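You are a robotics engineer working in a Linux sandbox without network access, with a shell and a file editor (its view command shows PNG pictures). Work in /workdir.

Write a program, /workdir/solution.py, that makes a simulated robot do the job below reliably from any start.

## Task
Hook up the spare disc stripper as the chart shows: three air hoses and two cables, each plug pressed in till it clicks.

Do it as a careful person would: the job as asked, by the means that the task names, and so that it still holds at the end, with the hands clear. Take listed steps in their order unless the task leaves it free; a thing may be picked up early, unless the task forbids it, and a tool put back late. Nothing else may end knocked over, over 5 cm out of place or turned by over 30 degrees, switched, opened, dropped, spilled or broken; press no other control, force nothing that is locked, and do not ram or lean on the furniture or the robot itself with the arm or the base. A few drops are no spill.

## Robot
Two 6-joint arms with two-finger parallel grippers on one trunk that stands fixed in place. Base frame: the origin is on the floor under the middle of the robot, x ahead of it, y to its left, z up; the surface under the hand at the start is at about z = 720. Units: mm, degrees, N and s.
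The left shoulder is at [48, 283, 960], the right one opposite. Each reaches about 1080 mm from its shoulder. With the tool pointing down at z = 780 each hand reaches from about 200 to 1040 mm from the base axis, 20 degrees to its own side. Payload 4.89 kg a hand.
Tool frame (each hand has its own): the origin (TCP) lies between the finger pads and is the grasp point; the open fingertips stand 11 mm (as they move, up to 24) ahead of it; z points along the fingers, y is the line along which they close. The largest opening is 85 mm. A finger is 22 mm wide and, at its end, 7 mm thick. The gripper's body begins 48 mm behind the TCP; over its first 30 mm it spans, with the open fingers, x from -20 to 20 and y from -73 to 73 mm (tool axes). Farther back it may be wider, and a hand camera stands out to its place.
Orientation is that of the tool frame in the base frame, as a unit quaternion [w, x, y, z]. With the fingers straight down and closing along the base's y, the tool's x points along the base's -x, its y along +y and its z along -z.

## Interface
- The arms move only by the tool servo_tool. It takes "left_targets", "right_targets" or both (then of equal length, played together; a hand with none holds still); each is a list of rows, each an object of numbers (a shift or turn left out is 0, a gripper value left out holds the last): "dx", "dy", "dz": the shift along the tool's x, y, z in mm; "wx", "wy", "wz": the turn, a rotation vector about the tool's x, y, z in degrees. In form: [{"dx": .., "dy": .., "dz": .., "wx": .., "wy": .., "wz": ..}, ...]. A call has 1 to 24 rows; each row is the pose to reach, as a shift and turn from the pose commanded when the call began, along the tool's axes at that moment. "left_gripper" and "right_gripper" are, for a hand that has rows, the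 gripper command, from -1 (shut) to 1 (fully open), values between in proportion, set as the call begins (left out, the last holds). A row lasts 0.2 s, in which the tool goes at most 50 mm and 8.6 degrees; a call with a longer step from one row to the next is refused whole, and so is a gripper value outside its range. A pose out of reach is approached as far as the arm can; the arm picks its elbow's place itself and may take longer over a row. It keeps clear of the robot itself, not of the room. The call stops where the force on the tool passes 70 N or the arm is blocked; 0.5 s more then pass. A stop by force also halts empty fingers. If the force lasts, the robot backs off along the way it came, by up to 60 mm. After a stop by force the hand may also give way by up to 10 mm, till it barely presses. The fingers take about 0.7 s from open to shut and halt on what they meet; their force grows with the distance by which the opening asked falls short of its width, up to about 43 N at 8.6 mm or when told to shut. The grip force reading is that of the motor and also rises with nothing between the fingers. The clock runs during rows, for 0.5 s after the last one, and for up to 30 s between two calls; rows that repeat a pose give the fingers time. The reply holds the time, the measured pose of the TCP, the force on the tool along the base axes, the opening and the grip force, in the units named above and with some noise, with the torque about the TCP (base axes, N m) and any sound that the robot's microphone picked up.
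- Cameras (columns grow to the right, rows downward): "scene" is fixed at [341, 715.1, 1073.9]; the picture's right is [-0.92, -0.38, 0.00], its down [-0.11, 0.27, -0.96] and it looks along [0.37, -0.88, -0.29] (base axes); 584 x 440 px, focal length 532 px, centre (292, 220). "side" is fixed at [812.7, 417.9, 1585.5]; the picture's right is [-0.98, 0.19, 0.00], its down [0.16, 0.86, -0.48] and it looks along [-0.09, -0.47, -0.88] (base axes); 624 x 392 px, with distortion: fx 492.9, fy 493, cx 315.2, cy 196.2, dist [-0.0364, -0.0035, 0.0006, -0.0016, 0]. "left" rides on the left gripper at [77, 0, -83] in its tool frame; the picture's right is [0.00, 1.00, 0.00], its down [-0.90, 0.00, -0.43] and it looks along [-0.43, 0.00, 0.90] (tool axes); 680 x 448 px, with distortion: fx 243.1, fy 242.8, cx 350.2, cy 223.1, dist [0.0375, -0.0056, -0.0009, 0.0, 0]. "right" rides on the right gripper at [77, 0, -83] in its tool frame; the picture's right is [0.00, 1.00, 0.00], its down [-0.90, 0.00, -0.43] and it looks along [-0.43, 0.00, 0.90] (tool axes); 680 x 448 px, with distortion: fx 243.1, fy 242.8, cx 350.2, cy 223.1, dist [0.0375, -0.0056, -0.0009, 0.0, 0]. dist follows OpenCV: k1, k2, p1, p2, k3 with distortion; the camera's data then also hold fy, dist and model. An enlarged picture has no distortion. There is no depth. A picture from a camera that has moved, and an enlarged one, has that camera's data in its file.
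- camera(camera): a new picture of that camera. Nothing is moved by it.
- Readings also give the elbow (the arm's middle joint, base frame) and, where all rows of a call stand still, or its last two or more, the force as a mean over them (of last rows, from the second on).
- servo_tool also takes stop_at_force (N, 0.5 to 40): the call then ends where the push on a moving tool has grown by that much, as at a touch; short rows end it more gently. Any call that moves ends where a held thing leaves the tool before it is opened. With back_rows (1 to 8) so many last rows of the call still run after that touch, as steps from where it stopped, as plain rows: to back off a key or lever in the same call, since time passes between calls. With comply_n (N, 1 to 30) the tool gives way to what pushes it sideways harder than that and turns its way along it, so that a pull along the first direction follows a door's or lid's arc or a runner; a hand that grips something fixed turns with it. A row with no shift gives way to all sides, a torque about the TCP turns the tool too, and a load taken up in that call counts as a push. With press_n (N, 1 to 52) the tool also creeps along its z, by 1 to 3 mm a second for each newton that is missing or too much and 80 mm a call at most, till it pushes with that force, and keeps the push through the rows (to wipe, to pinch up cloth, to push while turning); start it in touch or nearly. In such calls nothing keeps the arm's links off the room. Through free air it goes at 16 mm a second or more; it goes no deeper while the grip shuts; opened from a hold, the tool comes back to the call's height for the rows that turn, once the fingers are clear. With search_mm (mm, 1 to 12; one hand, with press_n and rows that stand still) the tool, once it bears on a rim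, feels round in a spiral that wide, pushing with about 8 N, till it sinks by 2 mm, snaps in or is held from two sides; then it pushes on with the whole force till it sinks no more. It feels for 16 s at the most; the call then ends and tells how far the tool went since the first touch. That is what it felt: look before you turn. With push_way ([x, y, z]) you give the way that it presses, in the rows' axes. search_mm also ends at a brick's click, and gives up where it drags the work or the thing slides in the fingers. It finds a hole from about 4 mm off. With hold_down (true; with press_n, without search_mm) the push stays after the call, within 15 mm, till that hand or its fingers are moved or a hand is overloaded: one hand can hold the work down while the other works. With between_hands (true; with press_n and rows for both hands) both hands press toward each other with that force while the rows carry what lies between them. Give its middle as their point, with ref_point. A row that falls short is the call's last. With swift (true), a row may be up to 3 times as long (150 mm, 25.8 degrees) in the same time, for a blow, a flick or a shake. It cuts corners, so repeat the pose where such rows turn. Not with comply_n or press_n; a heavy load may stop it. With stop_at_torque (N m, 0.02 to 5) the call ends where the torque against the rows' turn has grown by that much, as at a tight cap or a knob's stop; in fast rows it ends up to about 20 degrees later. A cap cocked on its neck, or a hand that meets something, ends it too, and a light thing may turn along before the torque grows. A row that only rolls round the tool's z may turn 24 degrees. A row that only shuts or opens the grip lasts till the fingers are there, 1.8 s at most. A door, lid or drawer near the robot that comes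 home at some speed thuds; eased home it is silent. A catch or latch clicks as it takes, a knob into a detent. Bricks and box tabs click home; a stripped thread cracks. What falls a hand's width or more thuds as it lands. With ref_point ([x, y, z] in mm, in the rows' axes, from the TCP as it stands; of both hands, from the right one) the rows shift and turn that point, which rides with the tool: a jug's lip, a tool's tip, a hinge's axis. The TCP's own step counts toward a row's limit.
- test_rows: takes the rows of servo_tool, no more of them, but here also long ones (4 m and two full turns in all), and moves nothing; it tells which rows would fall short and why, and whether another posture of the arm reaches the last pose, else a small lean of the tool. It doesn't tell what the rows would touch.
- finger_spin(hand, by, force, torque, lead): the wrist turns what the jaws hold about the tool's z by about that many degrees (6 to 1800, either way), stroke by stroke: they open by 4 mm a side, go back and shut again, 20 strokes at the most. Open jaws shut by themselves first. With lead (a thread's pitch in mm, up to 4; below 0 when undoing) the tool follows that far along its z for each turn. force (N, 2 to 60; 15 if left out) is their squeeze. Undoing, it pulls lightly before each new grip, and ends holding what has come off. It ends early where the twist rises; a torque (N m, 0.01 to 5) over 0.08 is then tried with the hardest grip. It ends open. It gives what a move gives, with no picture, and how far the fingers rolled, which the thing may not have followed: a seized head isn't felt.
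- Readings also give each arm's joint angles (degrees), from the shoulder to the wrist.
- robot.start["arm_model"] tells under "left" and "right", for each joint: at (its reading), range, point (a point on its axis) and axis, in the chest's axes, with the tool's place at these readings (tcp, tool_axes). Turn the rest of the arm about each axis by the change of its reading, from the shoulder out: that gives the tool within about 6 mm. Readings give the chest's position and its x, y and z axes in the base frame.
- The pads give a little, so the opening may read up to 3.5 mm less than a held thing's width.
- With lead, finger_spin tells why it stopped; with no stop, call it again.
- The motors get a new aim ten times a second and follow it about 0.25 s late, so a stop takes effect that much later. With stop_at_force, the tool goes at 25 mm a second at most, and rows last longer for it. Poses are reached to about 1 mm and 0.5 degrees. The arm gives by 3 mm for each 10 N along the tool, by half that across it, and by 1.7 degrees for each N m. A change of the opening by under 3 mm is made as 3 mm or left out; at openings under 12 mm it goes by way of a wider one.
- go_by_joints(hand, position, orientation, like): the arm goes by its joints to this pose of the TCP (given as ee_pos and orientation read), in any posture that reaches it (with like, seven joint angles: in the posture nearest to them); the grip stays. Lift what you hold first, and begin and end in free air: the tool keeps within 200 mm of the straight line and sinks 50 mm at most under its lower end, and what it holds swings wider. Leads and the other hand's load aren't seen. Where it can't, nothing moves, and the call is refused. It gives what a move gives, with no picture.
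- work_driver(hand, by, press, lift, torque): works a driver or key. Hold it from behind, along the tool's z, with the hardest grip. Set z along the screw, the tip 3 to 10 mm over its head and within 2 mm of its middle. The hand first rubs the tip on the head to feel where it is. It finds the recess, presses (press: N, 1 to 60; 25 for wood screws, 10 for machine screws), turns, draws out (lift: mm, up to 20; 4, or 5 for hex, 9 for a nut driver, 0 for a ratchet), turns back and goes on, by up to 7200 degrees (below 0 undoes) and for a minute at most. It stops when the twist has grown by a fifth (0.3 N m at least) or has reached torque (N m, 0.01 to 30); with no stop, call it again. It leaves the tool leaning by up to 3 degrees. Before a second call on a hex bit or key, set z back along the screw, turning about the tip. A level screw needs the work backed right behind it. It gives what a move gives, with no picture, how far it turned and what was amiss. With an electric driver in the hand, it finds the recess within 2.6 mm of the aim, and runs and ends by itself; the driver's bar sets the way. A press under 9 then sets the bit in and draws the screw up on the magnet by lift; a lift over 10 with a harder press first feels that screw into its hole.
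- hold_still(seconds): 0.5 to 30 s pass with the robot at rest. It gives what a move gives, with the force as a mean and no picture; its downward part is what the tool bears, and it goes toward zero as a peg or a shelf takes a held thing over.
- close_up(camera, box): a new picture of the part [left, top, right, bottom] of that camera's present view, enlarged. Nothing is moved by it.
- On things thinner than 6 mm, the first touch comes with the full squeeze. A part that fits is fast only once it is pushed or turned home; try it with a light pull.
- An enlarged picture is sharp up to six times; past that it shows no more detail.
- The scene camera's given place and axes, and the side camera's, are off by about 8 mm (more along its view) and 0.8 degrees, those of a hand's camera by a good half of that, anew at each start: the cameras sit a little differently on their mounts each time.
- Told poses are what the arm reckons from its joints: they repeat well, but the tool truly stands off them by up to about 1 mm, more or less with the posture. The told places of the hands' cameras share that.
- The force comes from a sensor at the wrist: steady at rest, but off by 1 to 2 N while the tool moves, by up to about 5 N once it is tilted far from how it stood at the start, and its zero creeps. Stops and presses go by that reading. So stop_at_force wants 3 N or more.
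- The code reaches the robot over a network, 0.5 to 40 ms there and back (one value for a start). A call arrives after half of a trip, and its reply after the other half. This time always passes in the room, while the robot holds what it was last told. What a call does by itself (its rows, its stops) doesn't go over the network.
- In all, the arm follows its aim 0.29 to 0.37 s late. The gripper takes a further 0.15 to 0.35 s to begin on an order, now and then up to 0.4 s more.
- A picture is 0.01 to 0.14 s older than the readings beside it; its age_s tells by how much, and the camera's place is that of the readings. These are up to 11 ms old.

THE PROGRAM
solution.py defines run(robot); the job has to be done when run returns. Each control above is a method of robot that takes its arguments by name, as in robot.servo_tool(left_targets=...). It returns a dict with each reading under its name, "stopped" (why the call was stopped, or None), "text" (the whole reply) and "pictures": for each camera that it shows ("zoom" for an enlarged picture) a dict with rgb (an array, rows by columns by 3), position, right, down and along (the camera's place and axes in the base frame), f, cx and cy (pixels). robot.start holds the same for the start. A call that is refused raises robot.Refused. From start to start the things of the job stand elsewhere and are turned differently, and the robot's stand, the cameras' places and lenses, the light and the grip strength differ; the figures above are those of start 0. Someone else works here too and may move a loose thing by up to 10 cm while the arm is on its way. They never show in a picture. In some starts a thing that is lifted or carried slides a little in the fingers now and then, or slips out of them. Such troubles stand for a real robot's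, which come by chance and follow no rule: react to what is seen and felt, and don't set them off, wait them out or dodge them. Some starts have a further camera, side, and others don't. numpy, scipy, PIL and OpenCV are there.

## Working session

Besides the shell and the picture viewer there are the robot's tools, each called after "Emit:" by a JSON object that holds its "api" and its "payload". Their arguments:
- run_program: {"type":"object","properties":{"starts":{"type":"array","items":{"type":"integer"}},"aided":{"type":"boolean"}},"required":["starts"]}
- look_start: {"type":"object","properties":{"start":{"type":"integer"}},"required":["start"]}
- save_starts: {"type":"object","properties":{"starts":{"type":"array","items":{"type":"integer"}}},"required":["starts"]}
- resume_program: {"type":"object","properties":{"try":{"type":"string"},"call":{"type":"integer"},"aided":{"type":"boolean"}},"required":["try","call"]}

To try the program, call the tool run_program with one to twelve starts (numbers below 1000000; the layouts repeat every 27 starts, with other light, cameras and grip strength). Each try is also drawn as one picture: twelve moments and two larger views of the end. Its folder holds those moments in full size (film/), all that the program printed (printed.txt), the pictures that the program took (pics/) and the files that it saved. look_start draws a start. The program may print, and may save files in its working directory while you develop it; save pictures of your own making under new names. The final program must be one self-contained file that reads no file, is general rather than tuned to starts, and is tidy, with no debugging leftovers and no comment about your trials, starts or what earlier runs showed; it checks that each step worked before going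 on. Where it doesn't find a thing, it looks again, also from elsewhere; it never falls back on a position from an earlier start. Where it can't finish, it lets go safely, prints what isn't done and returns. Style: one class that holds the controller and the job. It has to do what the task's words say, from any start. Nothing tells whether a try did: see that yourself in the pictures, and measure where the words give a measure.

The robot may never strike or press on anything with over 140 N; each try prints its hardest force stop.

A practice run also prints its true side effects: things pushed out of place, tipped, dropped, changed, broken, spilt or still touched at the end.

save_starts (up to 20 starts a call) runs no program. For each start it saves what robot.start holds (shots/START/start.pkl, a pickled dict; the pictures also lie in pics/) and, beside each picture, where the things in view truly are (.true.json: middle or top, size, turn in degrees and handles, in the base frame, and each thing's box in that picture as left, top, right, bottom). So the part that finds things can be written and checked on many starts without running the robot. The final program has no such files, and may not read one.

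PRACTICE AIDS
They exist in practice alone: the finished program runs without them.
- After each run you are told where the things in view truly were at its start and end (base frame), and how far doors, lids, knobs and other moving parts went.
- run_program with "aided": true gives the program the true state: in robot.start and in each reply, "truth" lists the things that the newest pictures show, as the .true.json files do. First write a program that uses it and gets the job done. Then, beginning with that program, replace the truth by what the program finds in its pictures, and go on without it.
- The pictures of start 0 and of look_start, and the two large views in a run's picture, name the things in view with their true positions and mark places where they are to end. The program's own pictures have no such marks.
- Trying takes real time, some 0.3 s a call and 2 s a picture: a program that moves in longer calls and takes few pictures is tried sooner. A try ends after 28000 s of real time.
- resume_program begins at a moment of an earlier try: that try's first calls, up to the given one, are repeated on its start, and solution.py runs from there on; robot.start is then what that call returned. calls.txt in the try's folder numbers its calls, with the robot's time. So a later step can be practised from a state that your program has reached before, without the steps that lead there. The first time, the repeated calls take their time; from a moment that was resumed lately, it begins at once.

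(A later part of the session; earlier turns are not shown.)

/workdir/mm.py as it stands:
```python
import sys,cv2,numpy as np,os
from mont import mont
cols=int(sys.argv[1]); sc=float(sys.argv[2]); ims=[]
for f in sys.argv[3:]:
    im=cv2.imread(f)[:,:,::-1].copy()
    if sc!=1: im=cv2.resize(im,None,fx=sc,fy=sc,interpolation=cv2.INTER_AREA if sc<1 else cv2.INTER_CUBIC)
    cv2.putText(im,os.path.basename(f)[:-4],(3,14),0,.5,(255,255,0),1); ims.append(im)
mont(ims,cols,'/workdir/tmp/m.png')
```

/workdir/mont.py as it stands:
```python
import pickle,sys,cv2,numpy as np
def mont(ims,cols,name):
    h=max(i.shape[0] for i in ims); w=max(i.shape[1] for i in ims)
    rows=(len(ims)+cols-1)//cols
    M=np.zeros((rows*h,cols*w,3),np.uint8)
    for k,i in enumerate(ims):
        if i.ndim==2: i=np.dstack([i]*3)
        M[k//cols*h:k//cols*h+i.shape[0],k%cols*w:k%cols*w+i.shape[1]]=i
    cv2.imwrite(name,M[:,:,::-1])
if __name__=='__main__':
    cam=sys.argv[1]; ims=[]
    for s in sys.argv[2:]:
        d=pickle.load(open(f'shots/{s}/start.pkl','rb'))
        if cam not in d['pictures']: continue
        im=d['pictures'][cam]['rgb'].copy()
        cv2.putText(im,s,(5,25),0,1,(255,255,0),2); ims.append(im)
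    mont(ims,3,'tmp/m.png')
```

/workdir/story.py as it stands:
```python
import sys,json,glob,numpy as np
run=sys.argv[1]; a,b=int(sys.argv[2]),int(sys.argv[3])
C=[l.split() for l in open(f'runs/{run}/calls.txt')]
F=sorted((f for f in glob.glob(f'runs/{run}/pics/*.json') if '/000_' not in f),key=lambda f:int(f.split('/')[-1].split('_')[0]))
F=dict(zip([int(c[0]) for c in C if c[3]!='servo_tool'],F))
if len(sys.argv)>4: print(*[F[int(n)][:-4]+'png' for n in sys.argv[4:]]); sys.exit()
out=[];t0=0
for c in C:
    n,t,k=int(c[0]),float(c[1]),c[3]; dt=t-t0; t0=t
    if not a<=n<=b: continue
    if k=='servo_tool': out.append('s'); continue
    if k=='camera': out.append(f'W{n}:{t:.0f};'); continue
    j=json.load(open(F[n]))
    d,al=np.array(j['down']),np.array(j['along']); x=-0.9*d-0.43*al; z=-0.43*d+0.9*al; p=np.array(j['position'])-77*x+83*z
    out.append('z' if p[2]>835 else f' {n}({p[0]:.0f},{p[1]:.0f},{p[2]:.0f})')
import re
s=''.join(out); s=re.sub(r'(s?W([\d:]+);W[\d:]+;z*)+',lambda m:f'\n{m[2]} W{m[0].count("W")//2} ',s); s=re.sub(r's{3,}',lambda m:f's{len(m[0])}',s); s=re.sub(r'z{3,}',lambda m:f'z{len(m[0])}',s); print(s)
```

Emit:
{"api": "run_program", "payload": {"starts": [571552,210251,156956,977654,463394,947557,833754,365392,401880,341892,129870,145949]}}

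```text
start 571552: the program ran to its end; ended at 700 s after 530 calls; force stops 0; side effects: sr blue a on the floor; sr blue b on the floor; picture: runs/081_start571552/film.png
truly, at the start (base frame, mm): blue hose middle [597.0, -113.0, 723.0]; blue hose plug middle [602.0, 57.0, 728.0], turned -1.0 degrees; blue hose plug middle [598.0, -284.0, 728.0], turned -177.0 degrees; red hose middle [807.0, -143.0, 723.0]; red hose plug middle [804.0, 42.0, 728.0], turned -177.0 degrees; red hose plug middle [813.0, -328.0, 728.0], turned 1.0 degrees; green hose middle [824.0, 76.0, 725.0]; green hose plug middle [818.0, 249.0, 728.0], turned 8.0 degrees; green hose plug middle [736.0, 8.0, 750.0], turned 44.0 degrees; grey cable middle [899.0, -21.0, 732.0]; grey cable plug middle [883.0, 171.0, 728.0], turned -163.0 degrees; grey cable plug middle [863.0, -210.0, 728.0], turned -23.0 degrees; yellow cable middle [906.0, -98.0, 723.0]; yellow cable plug middle [908.0, 57.0, 728.0], turned -7.0 degrees; yellow cable plug middle [904.0, -253.0, 728.0], turned -37.0 degrees
truly, at the end (base frame, mm): blue hose middle [83.0, 287.0, 3.0]; blue hose plug middle [-78.0, 256.0, 8.0], turned 97.0 degrees; blue hose plug middle [239.0, 354.0, 8.0], turned -64.0 degrees; red hose middle [729.0, 15.0, 769.0]; red hose plug middle [698.0, 82.0, 763.0], turned -48.0 degrees; red hose plug middle [698.0, -82.0, 765.0], turned -164.0 degrees; green hose middle [727.0, -48.0, 787.0]; green hose plug middle [698.0, -128.0, 765.0], turned 17.0 degrees; green hose plug middle [698.0, 40.0, 763.0], turned 133.0 degrees; grey cable middle [703.0, -99.0, 857.0]; grey cable plug middle [698.0, -4.0, 763.0], turned 159.0 degrees; grey cable plug middle [698.0, -202.0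, 761.0], turned 16.0 degrees; yellow cable middle [716.0, -277.0, 860.0]; yellow cable plug middle [698.0, -248.0, 761.0], turned 6.0 degrees; yellow cable plug middle [698.0, -315.0, 790.0], turned -177.0 degrees
Not done: no plug is seen home in AIR, P

start 210251: the program ran to its end; ended at 747 s after 482 calls; force stops 0; side effects: none; picture: runs/081_start210251/film.png
truly, at the start (base frame, mm): blue hose middle [583.0, 13.0, 723.0]; blue hose plug middle [584.0, 183.0, 728.0], turned -1.0 degrees; blue hose plug middle [582.0, -157.0, 728.0], turned 180.0 degrees; red hose middle [790.0, -70.0, 723.0]; red hose plug middle [773.0, 113.0, 728.0], turned 1.0 degrees; red hose plug middle [806.0, -252.0, 728.0], turned -179.0 degrees; green hose middle [818.0, 74.0, 723.0]; green hose plug middle [821.0, 246.0, 728.0], turned 159.0 degrees; green hose plug middle [851.0, -103.0, 728.0], turned 3.0 degrees; grey cable middle [798.0, 71.0, 728.0]; grey cable plug middle [874.0, 249.0, 728.0], turned 150.0 degrees; grey cable plug middle [773.0, -121.0, 728.0], turned -2.0 degrees; yellow cable middle [959.0, 84.0, 723.0]; yellow cable plug middle [957.0, 239.0, 728.0], turned -177.0 degrees; yellow cable plug middle [961.0, -71.0, 728.0], turned -8.0 degrees
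truly, at the end (base frame, mm): blue hose middle [665.0, 192.0, 772.0]; blue hose plug middle [698.0, 174.0, 763.0], turned 2.0 degrees; blue hose plug middle [676.0, 250.0, 757.0], turned 167.0 degrees; red hose middle [740.0, 36.0, 784.0]; red hose plug middle [698.0, 132.0, 763.0], turned -16.0 degrees; red hose plug middle [698.0, -32.0, 765.0], turned 165.0 degrees; green hose middle [741.0, 0.0, 789.0]; green hose plug middle [698.0, 90.0, 763.0], turned -16.0 degrees; green hose plug middle [698.0, -78.0, 765.0], turned 165.0 degrees; grey cable middle [728.0, -34.0, 815.0]; grey cable plug middle [698.0, 46.0, 763.0], turned 167.0 degrees; grey cable plug middle [698.0, -152.0, 761.0], turned 11.0 degrees; yellow cable middle [719.0, -231.0, 857.0]; yellow cable plug middle [697.0, -265.0, 792.0], turned -2.0 degrees; yellow cable plug middle [698.0, -198.0, 761.0], turned 160.0 degrees
All ten plugs are home.

start 156956: the program ran to its end; ended at 601 s after 364 calls; force stops 0; side effects: none; picture: runs/081_start156956/film.png
truly, at the start (base frame, mm): blue hose middle [566.0, 41.0, 723.0]; blue hose plug middle [551.0, 211.0, 728.0], turned 5.0 degrees; blue hose plug middle [581.0, -128.0, 728.0], turned -175.0 degrees; red hose middle [805.0, -4.0, 724.0]; red hose plug middle [809.0, 175.0, 728.0], turned 172.0 degrees; red hose plug middle [809.0, -186.0, 728.0], turned -4.0 degrees; green hose middle [801.0, 73.0, 724.0]; green hose plug middle [801.0, 247.0, 728.0], turned -13.0 degrees; green hose plug middle [782.0, -92.0, 728.0], turned 161.0 degrees; grey cable middle [917.0, -71.0, 723.0]; grey cable plug middle [868.0, 118.0, 728.0], turned -164.0 degrees; grey cable plug middle [964.0, -260.0, 728.0], turned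 -161.0 degrees; yellow cable middle [903.0, 116.0, 723.0]; yellow cable plug middle [891.0, 271.0, 728.0], turned -173.0 degrees; yellow cable plug middle [916.0, -38.0, 728.0], turned -5.0 degrees
truly, at the end (base frame, mm): blue hose middle [732.0, 215.0, 785.0]; blue hose plug middle [698.0, 174.0, 763.0], turned 1.0 degrees; blue hose plug middle [676.0, 250.0, 757.0], turned 156.0 degrees; red hose middle [743.0, 38.0, 780.0]; red hose plug middle [698.0, 132.0, 763.0], turned -15.0 degrees; red hose plug middle [698.0, -32.0, 765.0], turned 166.0 degrees; green hose middle [747.0, 3.0, 790.0]; green hose plug middle [698.0, 90.0, 763.0], turned 11.0 degrees; green hose plug middle [698.0, -78.0, 765.0], turned -170.0 degrees; grey cable middle [720.0, -62.0, 853.0]; grey cable plug middle [698.0, 46.0, 763.0], turned -7.0 degrees; grey cable plug middle [698.0, -152.0, 761.0], turned -164.0 degrees; yellow cable middle [718.0, -229.0, 858.0]; yellow cable plug middle [698.0, -198.0, 761.0], turned -10.0 degrees; yellow cable plug middle [698.0, -265.0, 790.0], turned 179.0 degrees
All ten plugs are home.

start 977654: the program ran to its end; ended at 777 s after 450 calls; force stops 0; side effects: none; picture: runs/081_start977654/film.png
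truly, at the start (base frame, mm): blue hose middle [563.0, -29.0, 723.0]; blue hose plug middle [585.0, 139.0, 728.0], turned -8.0 degrees; blue hose plug middle [541.0, -198.0, 728.0], turned 173.0 degrees; red hose middle [780.0, -127.0, 723.0]; red hose plug middle [787.0, 58.0, 728.0], turned 178.0 degrees; red hose plug middle [773.0, -312.0, 728.0], turned -3.0 degrees; green hose middle [841.0, 25.0, 723.0]; green hose plug middle [827.0, 209.0, 728.0], turned -175.0 degrees; green hose plug middle [855.0, -160.0, 728.0], turned -175.0 degrees; grey cable middle [898.0, -190.0, 723.0]; grey cable plug middle [883.0, 5.0, 728.0], turned -174.0 degrees; grey cable plug middle [913.0, -384.0, 728.0], turned -170.0 degrees; yellow cable middle [912.0, -58.0, 723.0]; yellow cable plug middle [887.0, 95.0, 728.0], turned -169.0 degrees; yellow cable plug middle [937.0, -211.0, 728.0], turned 0.0 degrees
truly, at the end (base frame, mm): blue hose middle [666.0, 92.0, 772.0]; blue hose plug middle [698.0, 74.0, 763.0], turned 2.0 degrees; blue hose plug middle [676.0, 150.0, 757.0], turned 170.0 degrees; red hose middle [707.0, -73.0, 778.0]; red hose plug middle [698.0, 32.0, 763.0], turned -4.0 degrees; red hose plug middle [698.0, -132.0, 765.0], turned 105.0 degrees; green hose middle [732.0, -102.0, 787.0]; green hose plug middle [698.0, -10.0, 763.0], turned 15.0 degrees; green hose plug middle [698.0, -178.0, 765.0], turned 72.0 degrees; grey cable middle [722.0, -155.0, 853.0]; grey cable plug middle [698.0, -54.0, 763.0], turned 27.0 degrees; grey cable plug middle [698.0, -252.0, 761.0], turned 180.0 degrees; yellow cable middle [713.0, -327.0, 860.0]; yellow cable plug middle [698.0, -298.0, 761.0], turned 11.0 degrees; yellow cable plug middle [698.0, -365.0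, 790.0], turned 180.0 degrees
All ten plugs are home.

start 463394: the program ran to its end; ended at 653 s after 378 calls; force stops 0; side effects: none; picture: runs/081_start463394/film.png
truly, at the start (base frame, mm): blue hose middle [575.0, -106.0, 723.0]; blue hose plug middle [589.0, 64.0, 728.0], turned -5.0 degrees; blue hose plug middle [560.0, -275.0, 728.0], turned 175.0 degrees; red hose middle [813.0, -168.0, 723.0]; red hose plug middle [813.0, 17.0, 728.0], turned -180.0 degrees; red hose plug middle [813.0, -353.0, 728.0], turned -1.0 degrees; green hose middle [782.0, 34.0, 723.0]; green hose plug middle [787.0, 219.0, 728.0], turned 179.0 degrees; green hose plug middle [777.0, -151.0, 728.0], turned 179.0 degrees; grey cable middle [938.0, -163.0, 723.0]; grey cable plug middle [966.0, 25.0, 728.0], turned -22.0 degrees; grey cable plug middle [959.0, -355.0, 728.0], turned -166.0 degrees; yellow cable middle [873.0, -39.0, 723.0]; yellow cable plug middle [880.0, 115.0, 728.0], turned 180.0 degrees; yellow cable plug middle [865.0, -194.0, 728.0], turned -178.0 degrees
truly, at the end (base frame, mm): blue hose middle [731.0, 115.0, 785.0]; blue hose plug middle [698.0, 74.0, 763.0], turned 2.0 degrees; blue hose plug middle [676.0, 150.0, 757.0], turned 164.0 degrees; red hose middle [734.0, -63.0, 778.0]; red hose plug middle [698.0, 32.0, 763.0], turned -46.0 degrees; red hose plug middle [698.0, -132.0, 765.0], turned -179.0 degrees; green hose middle [698.0, -75.0, 787.0]; green hose plug middle [698.0, -178.0, 765.0], turned 6.0 degrees; green hose plug middle [698.0, -10.0, 763.0], turned 75.0 degrees; grey cable middle [698.0, -167.0, 854.0]; grey cable plug middle [698.0, -54.0, 763.0], turned 15.0 degrees; grey cable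 plug middle [697.0, -253.0, 761.0], turned 178.0 degrees; yellow cable middle [708.0, -325.0, 861.0]; yellow cable plug middle [698.0, -365.0, 790.0], turned 46.0 degrees; yellow cable plug middle [698.0, -298.0, 761.0], turned -179.0 degrees
All ten plugs are home.

start 947557: the program ran to its end; ended at 745 s after 454 calls; force stops 0; side effects: none; picture: runs/081_start947557/film.png
truly, at the start (base frame, mm): blue hose middle [571.0, -17.0, 723.0]; blue hose plug middle [553.0, 152.0, 728.0], turned 6.0 degrees; blue hose plug middle [588.0, -186.0, 728.0], turned -174.0 degrees; red hose middle [798.0, -41.0, 723.0]; red hose plug middle [798.0, 145.0, 728.0], turned -1.0 degrees; red hose plug middle [794.0, -225.0, 728.0], turned 177.0 degrees; green hose middle [878.0, 64.0, 723.0]; green hose plug middle [894.0, 247.0, 728.0], turned 177.0 degrees; green hose plug middle [860.0, -119.0, 728.0], turned -1.0 degrees; grey cable middle [852.0, -115.0, 723.0]; grey cable plug middle [858.0, 80.0, 728.0], turned -8.0 degrees; grey cable plug middle [843.0, -309.0, 728.0], turned 178.0 degrees; yellow cable middle [893.0, -64.0, 728.0]; yellow cable plug middle [930.0, 85.0, 728.0], turned 176.0 degrees; yellow cable plug middle [809.0, -188.0, 733.0], turned -53.0 degrees
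truly, at the end (base frame, mm): blue hose middle [682.0, 170.0, 782.0]; blue hose plug middle [698.0, 174.0, 763.0], turned 1.0 degrees; blue hose plug middle [676.0, 250.0, 757.0], turned 179.0 degrees; red hose middle [741.0, 40.0, 784.0]; red hose plug middle [698.0, 132.0, 763.0], turned -14.0 degrees; red hose plug middle [698.0, -32.0, 765.0], turned 165.0 degrees; green hose middle [743.0, 0.0, 787.0]; green hose plug middle [698.0, 90.0, 763.0], turned -2.0 degrees; green hose plug middle [698.0, -78.0, 765.0], turned -171.0 degrees; grey cable middle [674.0, -90.0, 797.0]; grey cable plug middle [698.0, 45.0, 764.0], turned 46.0 degrees; grey cable plug middle [698.0, -153.0, 762.0], turned -1.0 degrees; yellow cable middle [696.0, -200.0, 805.0]; yellow cable plug middle [698.0, -198.0, 761.0], turned 51.0 degrees; yellow cable plug middle [698.0, -265.0, 791.0], turned -165.0 degrees
All ten plugs are home.

start 833754: the program ran to its end; ended at 876 s after 521 calls; force stops 0; side effects: none; picture: runs/081_start833754/film.png
truly, at the start (base frame, mm): blue hose middle [567.0, -44.0, 723.0]; blue hose plug middle [576.0, 126.0, 728.0], turned -3.0 degrees; blue hose plug middle [557.0, -213.0, 728.0], turned 177.0 degrees; red hose middle [798.0, -19.0, 724.0]; red hose plug middle [806.0, 165.0, 728.0], turned 175.0 degrees; red hose plug middle [796.0, -203.0, 728.0], turned -2.0 degrees; green hose middle [828.0, 50.0, 723.0]; green hose plug middle [843.0, 232.0, 728.0], turned 176.0 degrees; green hose plug middle [777.0, -119.0, 728.0], turned -18.0 degrees; grey cable middle [875.0, 24.0, 723.0]; grey cable plug middle [885.0, 219.0, 728.0], turned 179.0 degrees; grey cable plug middle [865.0, -171.0, 728.0], turned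 -178.0 degrees; yellow cable middle [930.0, 8.0, 723.0]; yellow cable plug middle [931.0, 163.0, 728.0], turned -178.0 degrees; yellow cable plug middle [930.0, -147.0, 728.0], turned -9.0 degrees
truly, at the end (base frame, mm): blue hose middle [667.0, 190.0, 774.0]; blue hose plug middle [698.0, 174.0, 763.0], turned 3.0 degrees; blue hose plug middle [676.0, 250.0, 757.0], turned 165.0 degrees; red hose middle [738.0, 39.0, 780.0]; red hose plug middle [698.0, 132.0, 763.0], turned -47.0 degrees; red hose plug middle [698.0, -32.0, 765.0], turned -164.0 degrees; green hose middle [745.0, -2.0, 789.0]; green hose plug middle [698.0, 90.0, 763.0], turned 0.0 degrees; green hose plug middle [698.0, -78.0, 765.0], turned 162.0 degrees; grey cable middle [720.0, -55.0, 854.0]; grey cable plug middle [698.0, 46.0, 763.0], turned 41.0 degrees; grey cable plug middle [698.0, -152.0, 761.0], turned 165.0 degrees; yellow cable middle [711.0, -229.0, 861.0]; yellow cable plug middle [698.0, -198.0, 761.0], turned -37.0 degrees; yellow cable plug middle [698.0, -265.0, 790.0], turned -180.0 degrees
All ten plugs are home.

start 365392: the program ran to its end; ended at 689 s after 418 calls; force stops 0; side effects: none; picture: runs/081_start365392/film.png
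truly, at the start (base frame, mm): blue hose middle [575.0, -48.0, 723.0]; blue hose plug middle [581.0, 122.0, 728.0], turned -2.0 degrees; blue hose plug middle [569.0, -218.0, 728.0], turned 178.0 degrees; red hose middle [779.0, -172.0, 732.0]; red hose plug middle [678.0, -30.0, 762.0], turned 54.0 degrees; red hose plug middle [797.0, -348.0, 728.0], turned 178.0 degrees; green hose middle [783.0, 22.0, 723.0]; green hose plug middle [788.0, 207.0, 728.0], turned -179.0 degrees; green hose plug middle [818.0, -159.0, 728.0], turned 24.0 degrees; grey cable middle [852.0, -203.0, 723.0]; grey cable plug middle [865.0, -8.0, 728.0], turned 178.0 degrees; grey cable plug middle [838.0, -398.0, 728.0], turned -179.0 degrees; yellow cable middle [922.0, -124.0, 723.0]; yellow cable plug middle [930.0, 31.0, 728.0], turned 179.0 degrees; yellow cable plug middle [913.0, -279.0, 728.0], turned -12.0 degrees
truly, at the end (base frame, mm): blue hose middle [728.0, 117.0, 779.0]; blue hose plug middle [698.0, 74.0, 763.0], turned 3.0 degrees; blue hose plug middle [676.0, 150.0, 757.0], turned 165.0 degrees; red hose middle [742.0, -62.0, 782.0]; red hose plug middle [698.0, 32.0, 763.0], turned -14.0 degrees; red hose plug middle [698.0, -132.0, 765.0], turned 166.0 degrees; green hose middle [747.0, -95.0, 790.0]; green hose plug middle [698.0, -10.0, 763.0], turned 14.0 degrees; green hose plug middle [698.0, -178.0, 766.0], turned -178.0 degrees; grey cable middle [717.0, -156.0, 855.0]; grey cable plug middle [698.0, -54.0, 763.0], turned 16.0 degrees; grey cable plug middle [698.0, -252.0, 761.0], turned -169.0 degrees; yellow cable middle [721.0, -331.0, 855.0]; yellow cable plug middle [698.0, -298.0, 761.0], turned -72.0 degrees; yellow cable plug middle [698.0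, -365.0, 790.0], turned -176.0 degrees
All ten plugs are home.

start 401880: the program ran to its end; ended at 708 s after 434 calls; force stops 0; side effects: none; picture: runs/081_start401880/film.png
truly, at the start (base frame, mm): blue hose middle [593.0, 116.0, 723.0]; blue hose plug middle [586.0, 286.0, 728.0], turned 2.0 degrees; blue hose plug middle [596.0, -54.0, 728.0], turned -180.0 degrees; red hose middle [745.0, -3.0, 726.0]; red hose plug middle [609.0, 12.0, 733.0], turned 116.0 degrees; red hose plug middle [782.0, -156.0, 728.0], turned -178.0 degrees; green hose middle [795.0, 134.0, 723.0]; green hose plug middle [800.0, 319.0, 728.0], turned -179.0 degrees; green hose plug middle [781.0, -50.0, 728.0], turned -13.0 degrees; grey cable middle [910.0, 11.0, 723.0]; grey cable plug middle [863.0, 201.0, 728.0], turned -165.0 degrees; grey cable plug middle [956.0, -178.0, 728.0], turned -161.0 degrees; yellow cable middle [951.0, 161.0, 723.0]; yellow cable plug middle [949.0, 316.0, 728.0], turned -177.0 degrees; yellow cable plug middle [953.0, 6.0, 728.0], turned -8.0 degrees
truly, at the end (base frame, mm): blue hose middle [697.0, 223.0, 774.0]; blue hose plug middle [698.0, 224.0, 763.0], turned 15.0 degrees; blue hose plug middle [676.0, 300.0, 757.0], turned -169.0 degrees; red hose middle [746.0, 93.0, 784.0]; red hose plug middle [698.0, 182.0, 763.0], turned -15.0 degrees; red hose plug middle [698.0, 18.0, 765.0], turned -161.0 degrees; green hose middle [700.0, 40.0, 784.0]; green hose plug middle [698.0, -28.0, 765.0], turned 15.0 degrees; green hose plug middle [698.0, 140.0, 763.0], turned -106.0 degrees; grey cable middle [717.0, -7.0, 855.0]; grey cable plug middle [698.0, 96.0, 763.0], turned 17.0 degrees; grey cable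 plug middle [698.0, -102.0, 761.0], turned 180.0 degrees; yellow cable middle [718.0, -181.0, 857.0]; yellow cable plug middle [698.0, -148.0, 761.0], turned -90.0 degrees; yellow cable plug middle [698.0, -215.0, 790.0], turned -178.0 degrees
All ten plugs are home.

start 341892: the program ran to its end; ended at 595 s after 372 calls; force stops 0; side effects: none; picture: runs/081_start341892/film.png
truly, at the start (base frame, mm): blue hose middle [569.0, -53.0, 723.0]; blue hose plug middle [577.0, 117.0, 728.0], turned -3.0 degrees; blue hose plug middle [562.0, -223.0, 728.0], turned 178.0 degrees; red hose middle [828.0, -138.0, 723.0]; red hose plug middle [850.0, 45.0, 728.0], turned 173.0 degrees; red hose plug middle [805.0, -322.0, 728.0], turned -8.0 degrees; green hose middle [821.0, 38.0, 723.0]; green hose plug middle [866.0, 217.0, 728.0], turned 166.0 degrees; green hose plug middle [775.0, -141.0, 728.0], turned 167.0 degrees; grey cable middle [865.0, -44.0, 723.0]; grey cable plug middle [875.0, 151.0, 728.0], turned 179.0 degrees; grey cable plug middle [855.0, -238.0, 728.0], turned -178.0 degrees; yellow cable middle [924.0, -55.0, 723.0]; yellow cable plug middle [919.0, 100.0, 728.0], turned -176.0 degrees; yellow cable plug middle [930.0, -210.0, 728.0], turned -7.0 degrees
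truly, at the end (base frame, mm): blue hose middle [668.0, 142.0, 773.0]; blue hose plug middle [698.0, 124.0, 763.0], turned 4.0 degrees; blue hose plug middle [676.0, 200.0, 757.0], turned -165.0 degrees; red hose middle [743.0, -13.0, 787.0]; red hose plug middle [698.0, 82.0, 763.0], turned -45.0 degrees; red hose plug middle [698.0, -82.0, 765.0], turned -179.0 degrees; green hose middle [747.0, -51.0, 789.0]; green hose plug middle [698.0, 40.0, 763.0], turned -11.0 degrees; green hose plug middle [698.0, -128.0, 765.0], turned -179.0 degrees; grey cable middle [719.0, -107.0, 855.0]; grey cable plug middle [698.0, -4.0, 763.0], turned 16.0 degrees; grey cable plug middle [698.0, -202.0, 761.0], turned -178.0 degrees; yellow cable middle [721.0, -281.0, 856.0]; yellow cable plug middle [698.0, -248.0, 761.0], turned -80.0 degrees; yellow cable plug middle [698.0, -315.0, 790.0], turned -174.0 degrees
All ten plugs are home.

start 129870: the program ran to its end; ended at 613 s after 378 calls; force stops 0; side effects: none; picture: runs/081_start129870/film.png
truly, at the start (base frame, mm): blue hose middle [590.0, 83.0, 723.0]; blue hose plug middle [598.0, 253.0, 728.0], turned -3.0 degrees; blue hose plug middle [580.0, -86.0, 728.0], turned 177.0 degrees; red hose middle [821.0, -76.0, 723.0]; red hose plug middle [800.0, 108.0, 728.0], turned 5.0 degrees; red hose plug middle [839.0, -260.0, 728.0], turned -175.0 degrees; green hose middle [881.0, 7.0, 727.0]; green hose plug middle [896.0, 173.0, 728.0], turned 164.0 degrees; green hose plug middle [968.0, -23.0, 728.0], turned 137.0 degrees; grey cable middle [827.0, -145.0, 728.0]; grey cable plug middle [880.0, 42.0, 728.0], turned 164.0 degrees; grey cable plug middle [800.0, -338.0, 728.0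], turned -6.0 degrees; yellow cable middle [927.0, -5.0, 723.0]; yellow cable plug middle [944.0, 148.0, 728.0], turned 176.0 degrees; yellow cable plug middle [909.0, -159.0, 728.0], turned -166.0 degrees
truly, at the end (base frame, mm): blue hose middle [722.0, 152.0, 782.0]; blue hose plug middle [676.0, 200.0, 757.0], turned -73.0 degrees; blue hose plug middle [698.0, 124.0, 763.0], turned 180.0 degrees; red hose middle [749.0, -17.0, 795.0]; red hose plug middle [698.0, 82.0, 763.0], turned -15.0 degrees; red hose plug middle [698.0, -82.0, 765.0], turned 165.0 degrees; green hose middle [740.0, -54.0, 805.0]; green hose plug middle [698.0, 40.0, 763.0], turned 98.0 degrees; green hose plug middle [698.0, -128.0, 765.0], turned -45.0 degrees; grey cable middle [745.0, -105.0, 813.0]; grey cable plug middle [698.0, -4.0, 763.0], turned 46.0 degrees; grey cable plug middle [698.0, -202.0, 761.0], turned 133.0 degrees; yellow cable middle [715.0, -280.0, 860.0]; yellow cable plug middle [698.0, -248.0, 761.0], turned -58.0 degrees; yellow cable plug middle [698.0, -315.0, 790.0], turned -179.0 degrees
All ten plugs are home.

start 145949: the program ran to its end; ended at 958 s after 567 calls; force stops 0; side effects: none; picture: runs/081_start145949/film.png
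truly, at the start (base frame, mm): blue hose middle [584.0, 38.0, 723.0]; blue hose plug middle [578.0, 208.0, 728.0], turned 2.0 degrees; blue hose plug middle [591.0, -132.0, 728.0], turned -178.0 degrees; red hose middle [781.0, 8.0, 723.0]; red hose plug middle [780.0, 194.0, 728.0], turned -178.0 degrees; red hose plug middle [779.0, -177.0, 728.0], turned 0.0 degrees; green hose middle [876.0, 23.0, 723.0]; green hose plug middle [847.0, 202.0, 728.0], turned -176.0 degrees; green hose plug middle [961.0, -140.0, 728.0], turned 37.0 degrees; grey cable middle [857.0, -43.0, 726.0]; grey cable plug middle [884.0, 150.0, 728.0], turned 175.0 degrees; grey cable plug middle [839.0, -238.0, 728.0], turned -4.0 degrees; yellow cable middle [916.0, 105.0, 723.0]; yellow cable plug middle [902.0, 259.0, 728.0], turned -172.0 degrees; yellow cable plug middle [931.0, -50.0, 728.0], turned -8.0 degrees
truly, at the end (base frame, mm): blue hose middle [727.0, 216.0, 773.0]; blue hose plug middle [698.0, 174.0, 763.0], turned 1.0 degrees; blue hose plug middle [676.0, 250.0, 757.0], turned -172.0 degrees; red hose middle [739.0, 37.0, 781.0]; red hose plug middle [698.0, 132.0, 763.0], turned -45.0 degrees; red hose plug middle [698.0, -32.0, 765.0], turned 180.0 degrees; green hose middle [747.0, -2.0, 820.0]; green hose plug middle [698.0, 90.0, 763.0], turned -15.0 degrees; green hose plug middle [698.0, -78.0, 765.0], turned -165.0 degrees; grey cable middle [739.0, -64.0, 837.0]; grey cable plug middle [698.0, 46.0, 763.0], turned -58.0 degrees; grey cable plug middle [698.0, -152.0, 761.0], turned -151.0 degrees; yellow cable middle [715.0, -230.0, 852.0]; yellow cable plug middle [698.0, -265.0, 790.0], turned 90.0 degrees; yellow cable plug middle [698.0, -198.0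, 761.0], turned 76.0 degrees
All ten plugs are home.
```

```bash
cd /workdir; python3 story.py 081_start571552 0 100; ls runs/081_start571552/film | head -4 | tr '\n' ' '; sed -n 25,44p runs/081_start571552/calls.txt | tr '\n' ';' | sed 's/ s servo_tool//g'; echo; python3 story.py 081_start210251 330 490; python3 mm.py 3 0.8 $(python3 story.py 081_start571552 0 0 30 34) runs/081_start571552/film/0[12]*.png $(python3 story.py 081_start571552 0 0 41 42)
```

```text
20:25 W7 ss 28(602,46,796)ss 31(603,44,750)s3 35(603,44,796)s5
49:63 W2 ss 53(556,45,792)ss 56(557,47,748)s3 60(557,46,792)s5
84:122 W6 ss 91(812,-310,792)ss 94(812,-308,745)s3 98(812,-308,790)ss
00_0s.png 01_26s.png 02_49s.png 03_95s.png 25 26.2 s close_up;26 32.3;27 36.5;28 36.5 s close_up;29 37.6;30 39.5;31 39.5 s close_up;32 41.0;33 42.6;34 44.2;35 44.2 s close_up;36 48.0;37 49.4;38 51.0;39 52.4;40 56.6;41 59.6;42 59.7 s camera;43 59.7 s camera;44 60.1 s close_up;
 330(966,222,750)s3 334(963,223,795)s5
341:502 W1 ss 348(933,-41,793)ss 351(928,-44,747)s3 355(928,-44,792)s5
362:538 W1 ss 369(894,220,792)ss 372(891,220,747)s 374(888,218,747)s 376(888,215,746)s3 380(887,215,792)sszs8 392(679,-265,833)s11 404(679,-264,834)s11 416(679,-264,834)s11 428(681,-263,833)s13
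443:689 W1 ss 449(922,-207,793)ss 452(908,-228,755)s3 456(921,-206,792)ss 459(680,-197,814)s10z10s3Traceback (most recent call last):
  File "/workdir/story.py", line 6, in <module>
    if len(sys.argv)>4: print(*[F[int(n)][:-4]+'png' for n in sys.argv[4:]]); sys.exit()
                                ~^^^^^^^^
KeyError: 30
Traceback (most recent call last):
  File "/workdir/story.py", line 6, in <module>
    if len(sys.argv)>4: print(*[F[int(n)][:-4]+'png' for n in sys.argv[4:]]); sys.exit()
                                ~^^^^^^^^
KeyError: 41
```

View /workdir/tmp/m.png

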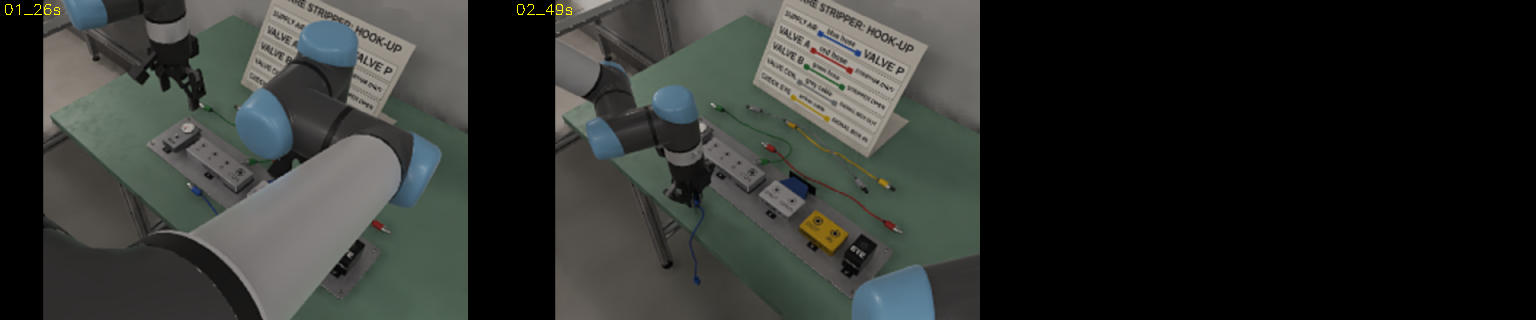

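```bash
cd /workdir && python3 mm.py 3 0.75 $(python3 story.py 081_start571552 0 0 31 35 42 60) runs/081_start571552/film/03*.png $(python3 story.py 081_start571552 0 0 67); sed -n 60,68p runs/081_start571552/calls.txt | tr '\n' ';' | sed 's/ s servo_tool//g'; grep -n "def trace_lead" -A42 src/c_plug.py | cut -d- -f2-
```

```text
60 83.8 s close_up;61 95.5;62 97.1;63 98.9;64 100.3;65 104.9;66 108.0;67 108.0 s camera;68 108.0 s camera;333:def trace_lead(views, plug, length, plate, solid):
    """Points 8 mm apart along the lead that leaves a plug, and how plainly each shows in the wide pictures."""
    steel = [PLATE] + BLOCKS if plug.colour == "grey" else []
    ridges = []
    for view in views:
        field = cv2.erode(field_beside(view, plate, steel), np.ones((5, 5)))
        ridge = cv2.morphologyEx(view.maps[plug.colour], cv2.MORPH_TOPHAT, np.ones((13, 13)))
        ridges.append(np.dstack([field * np.sqrt(cv2.GaussianBlur(ridge, (0, 0), 0.8)), view.open]))

    def plainness(points):
        values, seen = np.array([sample(ridge, project(view, points)) for view, ridge in zip(views, ridges)]).T
        return (0.3 * np.sort(values)[:, -2] + 0.7 * values.sum(1) / (seen.sum(1) + 0.5)
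                - 0.0015 * abs(points[:, 2] - BENCH_Z))

    random = np.random.default_rng(0)
    paths, scores = (plug.centre - np.outer([19, 27], plug.axis))[None], np.zeros(1)
    for _ in range(int(length / 8)):
        parents = np.resize(np.arange(len(paths)), 20000)
        before = unit(paths[:, -1] - paths[:, -2])[parents]
        after = unit(before + random.choice([0.2, 0.45], (len(before), 1)) * random.normal(size=before.shape))
        points, bends = paths[parents, -1] + 8 * after, np.linalg.norm(after - before, axis=1)
        fresh = np.linalg.norm(paths[parents, :-1] - points[:, None], axis=2).min(1) > 12
        scores = (scores[parents] + fresh * plainness(points) - bends * np.minimum(1.5 * bends, 0.7)
                  - (solid(points) | (bends > 0.8)))
        order = np.argsort(-scores)
        cells = np.rint(np.c_[points / 5, 2 * after][order]) @ random.random(6)
        kept = order[np.sort(np.unique(cells, return_index=True)[1])[:2000]]
        paths, scores = np.concatenate([paths[parents[kept]], points[kept, None]], 1), scores[kept]
    return paths[0, 1:], plainness(paths[0, 1:])


# ---------------------------------------------------------------- the hand's shape

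def hand_boxes(opening):
    """The hand as boxes (x from, x to, y from, y to, z from, z to) in the tool frame, pads first."""
    half = opening / 2
    tip = np.sqrt(57 ** 2 - (half - 6) ** 2) - 33
    finger = [(11, half, half + 7, tip - 38, tip), (8, half + 7, half + 13, tip - 38, tip - 6),
              (14, half, half + 16, tip - 55, tip - 38), (14, half + 16, half + 30, tip - 58, tip - 43),
              (17, half / 2 + 4, half / 2 + 48, -56, tip - 58), (19, 0, 60 + half / 4, -82, -56)]
    boxes = [(-x, x, sign * y0, sign * y1, z0, z1) for x, y0, y1, z0, z1 in finger for sign in (-1, 1)]
    return boxes + [(-16, 16, -25, 25, -100, -48), (-34, 34, -36, 36, -150, -100),
                    (-56, -30, -14, 14, -122, -81), (62, 97, -13, 13, -117, -84)]
```

View /workdir/tmp/m.png

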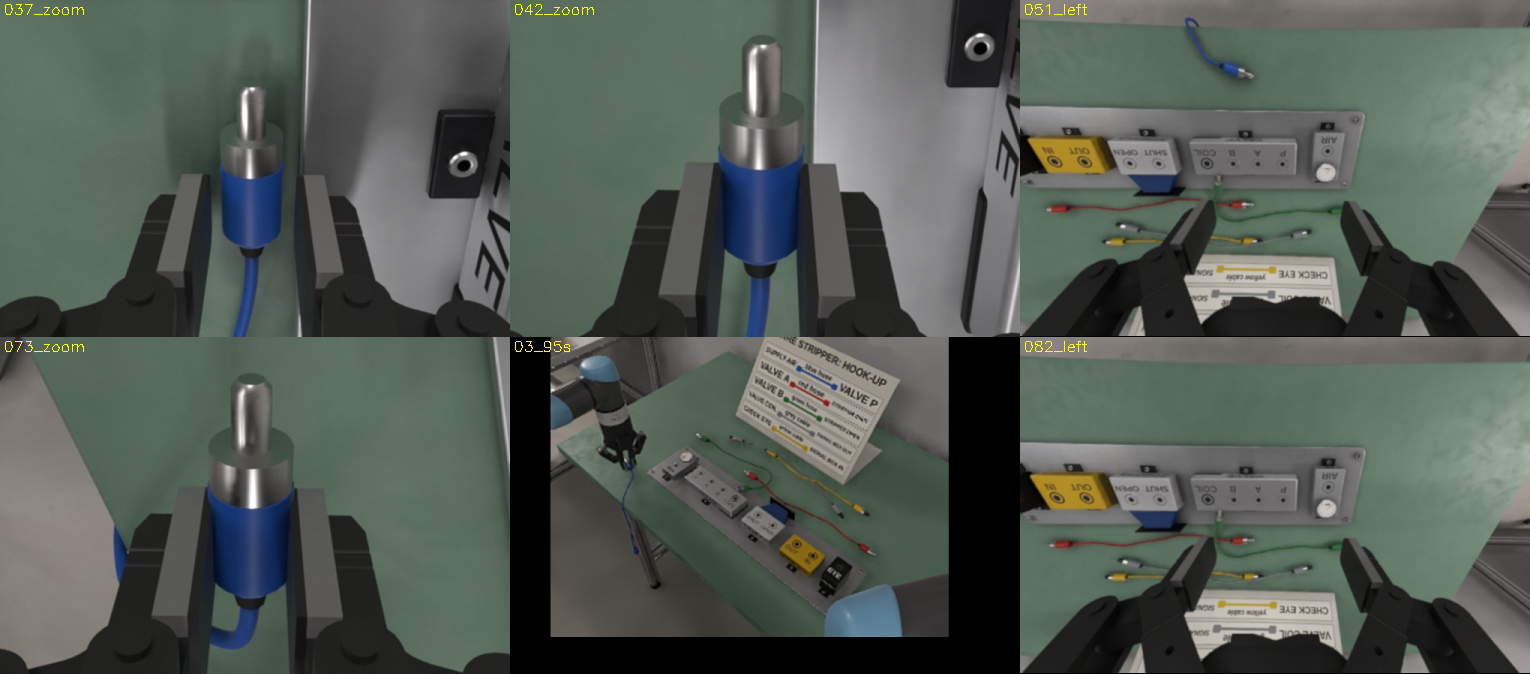

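```bash
cd /workdir && sed -n 380,441p runs/081_start210251/calls.txt | tr '\n' ';' | sed 's/ s servo_tool//g'; python3 mm.py 3 0.75 $(python3 story.py 081_start210251 0 0 383 392 428 474 475) $(python3 story.py 081_start947557 0 0 446)
```

```text
380 559.0 s close_up;381 565.1;382 569.2;383 569.3 s close_up;384 571.1;385 573.2;386 575.1;387 576.6;388 578.1;389 579.7;390 582.0;391 584.9;392 584.9 s close_up;393 586.8;394 591.5;395 593.6;396 595.1;397 597.2;398 599.2;399 600.7;400 602.2;401 603.7;402 605.8;403 608.5;404 608.6 s close_up;405 610.0;406 615.3;407 617.8;408 619.4;409 621.5;410 623.4;411 624.9;412 626.4;413 627.9;414 630.3;415 633.2;416 633.2 s close_up;417 634.7;418 639.2;419 641.3;420 642.8;421 645.0;422 647.1;423 648.6;424 650.1;425 651.6;426 654.0;427 656.9;428 656.9 s close_up;429 658.3;430 662.8;431 664.9;432 666.5;433 668.6;434 670.5;435 672.0;436 673.5;437 675.0;438 677.4;439 679.5;440 681.2;441 684.9;
```

View /workdir/tmp/m.png

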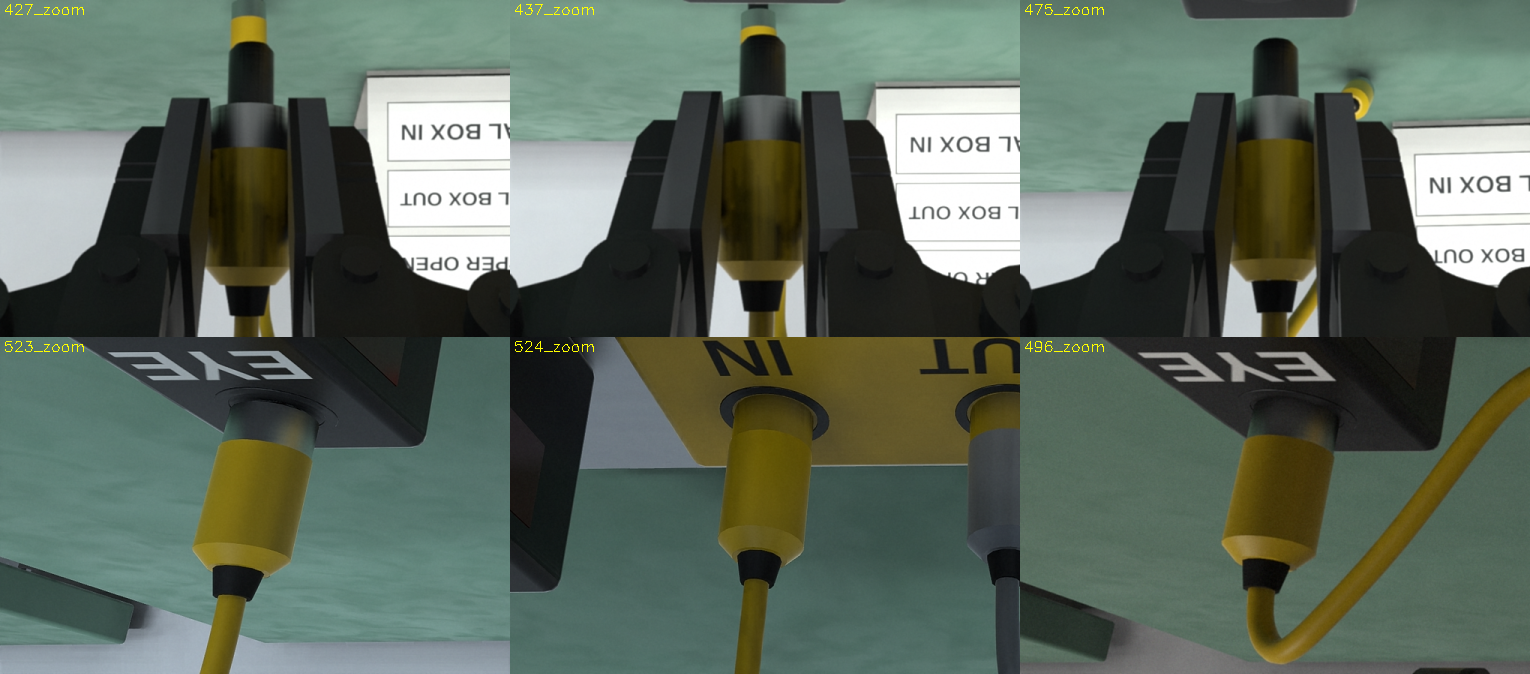

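```bash
cd /workdir/runs/080_start641801 && grep "look_in_hand" log.txt | sed -n '/c37[0-9]/,/c42[0-9]/p' | cut -c1-130; awk '/^38[0-7] servo|^39[3-9] servo/{p=1} /^388 |^400 /{p=0} p' texts.txt | grep "^[0-9]\|right_ee_pos\|right_mean\|right_wrist\|heard\|right_moment" | tr '\n' ' ' | sed 's/ \(3[89][0-9] servo\)/\n\1/g; s/right_//g; s/servo_tool {.targets.: //g' | cut -c1-200; cd /workdir; cat > t36.py <<'E'
# outcome of first insertions against how far the fingers' lowest corner stands above the collar's face
import glob,re,numpy as np
R=[]
for f in sorted(glob.glob('runs/*/log.txt')):
    if int(f[5:8])<27: continue
    held=None;sock=None;first=False
    for l in open(f):
        if m:=re.search(r'plan_plugging .* -> (\w+) .*lean (\d+)',l): sock=m[1];plan=int(m[2]);first=True
        if m:=re.search(r'look_in_hand \[(.*?)\] lean (-?[\d.]+)',l): held=(np.array(m[1].split(),float),np.radians(float(m[2])))
        if (m:=re.search(r'insert (\w+) off \[(.*?)\]',l)) and first:
            c,a=held; ax=np.array([np.sin(a),0,np.cos(a)]); first=False
            R.append((9-(np.array([11,0,24])-c)@ax,m[1]=='True',float(m[2].split()[2]),np.degrees(a),sock,f[5:-8]))
g=np.array([r[:4] for r in R])
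for lo,hi in zip([-9,1,2,3,4,5,6,7],[1,2,3,4,5,6,7,20]):
    s=g[(g[:,0]>=lo)&(g[:,0]<hi)]; print(lo,hi,len(s),'fail',int((s[:,1]==0).sum()),'off ok',np.round(np.median(s[s[:,1]==1,2]),1) if s[:,1].any() else None)
for r in sorted(R)[:14]: print(np.round(r[0],1),*r[1:3],round(r[3]),*r[4:])
print('short by <2:',[(round(r[0],1),r[2],round(r[3]),r[4],r[5]) for r in R if not r[1] and r[2]<2])
E
python3 t36.py
```

```text
[680 c377] look_in_hand [-1.5 -0.1 22.1] lean 59.4 open 15.7 base [892.4  92.2 772.7] tilt 89.9 TRUE [([893.0, 93.0, 773.0], -140.
[690 c380] look_in_hand [-1.1 -0.6 22.7] lean 60.3 open 15.7 base [ 697.5 -367.   820.7] tilt 0.5 TRUE [([699.0, -366.0, 821.0], -
[706 c389] look_in_hand [-1.  -0.7 22.5] lean 61.9 open 15.7 base [ 697.1 -367.3  822.7] tilt 1.6 TRUE [([698.0, -366.0, 823.0], -
[730 c401] look_in_hand [-0.9 -0.7 22.6] lean 62.2 open 15.7 base [ 697.5 -366.7  823. ] tilt 0.3 TRUE [([698.0, -366.0, 824.0], -
[754 c413] look_in_hand [-1.1 -0.7 22.8] lean 62.3 open 15.0 base [ 697.6 -366.1  822.9] tilt 0.4 TRUE [([698.0, -365.0, 824.0], -
[778 c425] look_in_hand [-1.3 -0.8 22.5] lean 62.6 open 15.0 base [ 697.3 -366.5  823.3] tilt 0.2 TRUE [([698.0, -365.0, 824.0], -
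381 (4, [12.3, 0.8, 6.4, -0.2, -0.5, -0.2])}  ee_pos: [677.0, -365.6, 817.3] wrist_force: [-0.1, 0.2, -0.7] mean force: [-0.12, 0.33, -0.54] moment: [-0.02, -0.13, 0.0]
382 (7, [8.7, 0.1, 4.9, -0.0, -0.0, -0.0])}  ee_pos: [676.6, -365.8, 809.1] wrist_force: [-0.1, 0.2, 3.7] mean force: [-0.31, 0.06, 3.53] moment: [-0.01, -0.21, 0.01]
383 (6, [6.7, 0.0, 3.7, -0.0, 0.0, -0.0])}  ee_pos: [676.5, -365.7, 804.3] wrist_force: [-0.8, 0.1, 9.9] mean force: [-0.64, 0.08, 9.78] moment: [-0.02, -0.39, 0.03]
384 (4, [2.9, -0.0, 1.4, 0.0, 0.0, 0.0])}  ee_pos: [676.5, -365.5, 801.8] wrist_force: [0.1, 0.0, 13.8] mean force: [0.07, -0.07, 13.65] moment: [0.05, -0.37, 0.02]
385 (4, [3.7, -0.1, 2.1, 0.0, 0.0, 0.0])}  ee_pos: [676.3, -365.5, 801.6] wrist_force: [0.3, -0.4, 22.8] mean force: [0.21, -0.27, 22.66] moment: [0.16, -0.53, 0.03]
386 (4, [2.0, -0.2, 1.2, 0.0, -0.0, 0.0])}  ee_pos: [676.1, -365.5, 801.5] wrist_force: [0.4, -0.5, 27.0] mean force: [0.37, -0.4, 26.73] moment: [0.2, -0.57, 0.01]
387 (8, [-11.7, -0.3, -6.0, -0.0, -0.0, -0.0])}  ee_pos: [676.9, -365.5, 802.2] wrist_force: [-0.3, 0.8, -3.8] mean force: [-0.07, 1.19, -2.71] moment: [0.02, -0.05, 0.03]
393 (4, [13.5, 0.0, 6.6, -0.2, -0.3, -0.1])}  ee_pos: [676.2, -365.1, 816.6] wrist_force: [-0.1, 0.3, -1.1] mean force: [-0.12, 0.28, -0.92] moment: [-0.03, -0.19, -0.01]
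394 (7, [8.8, 0.0, 4.7, -0.0, 0.0, -0.0])}  ee_pos: [676.2, -365.9, 808.6] wrist_force: [-0.3, -0.2, 3.4] mean force: [-0.56, -0.13, 3.28] moment: [-0.04, -0.2, 0.0]
395 (6, [6.9, -0.1, 3.5, -0.0, -0.0, -0.0])}  ee_pos: [676.1, -365.6, 804.0] wrist_force: [-2.5, -0.8, 10.1] mean force: [-2.58, -0.83, 9.86] moment: [-0.04, -0.31, 0.0]
396 (4, [3.0, -0.3, 0.7, 0.0, -0.0, 0.0])}  ee_pos: [675.6, -365.8, 802.6] wrist_force: [0.2, -0.1, 14.0] mean force: [0.26, -0.15, 13.72] moment: [-0.04, -0.5, 0.0]
397 (4, [3.5, -0.1, 1.9, 0.0, 0.0, 0.0])}  ee_pos: [675.5, -365.9, 801.2] wrist_force: [0.6, -0.2, 20.2] mean force: [0.58, -0.41, 20.1] moment: [0.02, -0.53, -0.08]
398 (4, [2.9, -0.2, 1.7, 0.0, -0.0, 0.0])}  ee_pos: [675.4, -365.9, 801.1] wrist_force: [1.0, -0.7, 28.2] mean force: [1.0, -0.52, 28.16] moment: [0.04, -0.64, 0.01]
399 (8, [-12.7, -0.3, -5.8, -0.0, 0.0, -0.0])}  ee_pos: [676.2, -365.9, 801.8] wrist_force: [-0.4, 2.7, -2.1] mean force: [-0.18, 2.75, -2.01] moment: [0.03, -0.16, 0.06] 
-9 1 17 fail 5 off ok -0.2
1 2 7 fail 0 off ok -0.6
2 3 18 fail 0 off ok -0.5
3 4 130 fail 4 off ok -0.4
4 5 329 fail 10 off ok -0.5
5 6 312 fail 8 off ok -0.7
6 7 46 fail 1 off ok -0.8
7 20 13 fail 0 off ok -0.9
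-2.2 False 1.9 60 EYE 080_start641801
-2.2 False 1.9 47 EYE 073_start30005
-2.0 False 1.9 46 EYE 073_start477206
-1.7 False 2.2 46 IN 073_start176117
-1.6 False 1.0 46 EYE 073_start296360
-1.0 True 0.6 46 EYE 067_start296166
-0.5 True 0.3 60 EYE 080_start40873
-0.3 True 0.1 45 OUT 067_start129982
-0.1 True -0.3 46 B 067_start373327
-0.1 True 0.1 46 OUT 073_start296360
0.1 True -0.3 45 EYE 039_start519944
0.3 True 0.0 45 OUT 067_start557706
0.3 True -0.1 49 B 073_start641801
0.5 True -0.6 45 EYE 050_start344421
short by <2: [(np.float64(4.9), -4.9, 47, 'OPEN', '028_start28'), (np.float64(-1.6), 1.0, 46, 'EYE', '073_start296360'), (np.float64(-2.2), 1.9, 47, 'EYE', '073_start30005'), (np.float64(-2.0), 1.9, 46, 'EYE', '073_start477206'), (np.float64(-2.2), 1.9, 60, 'EYE', '080_start641801')]
```

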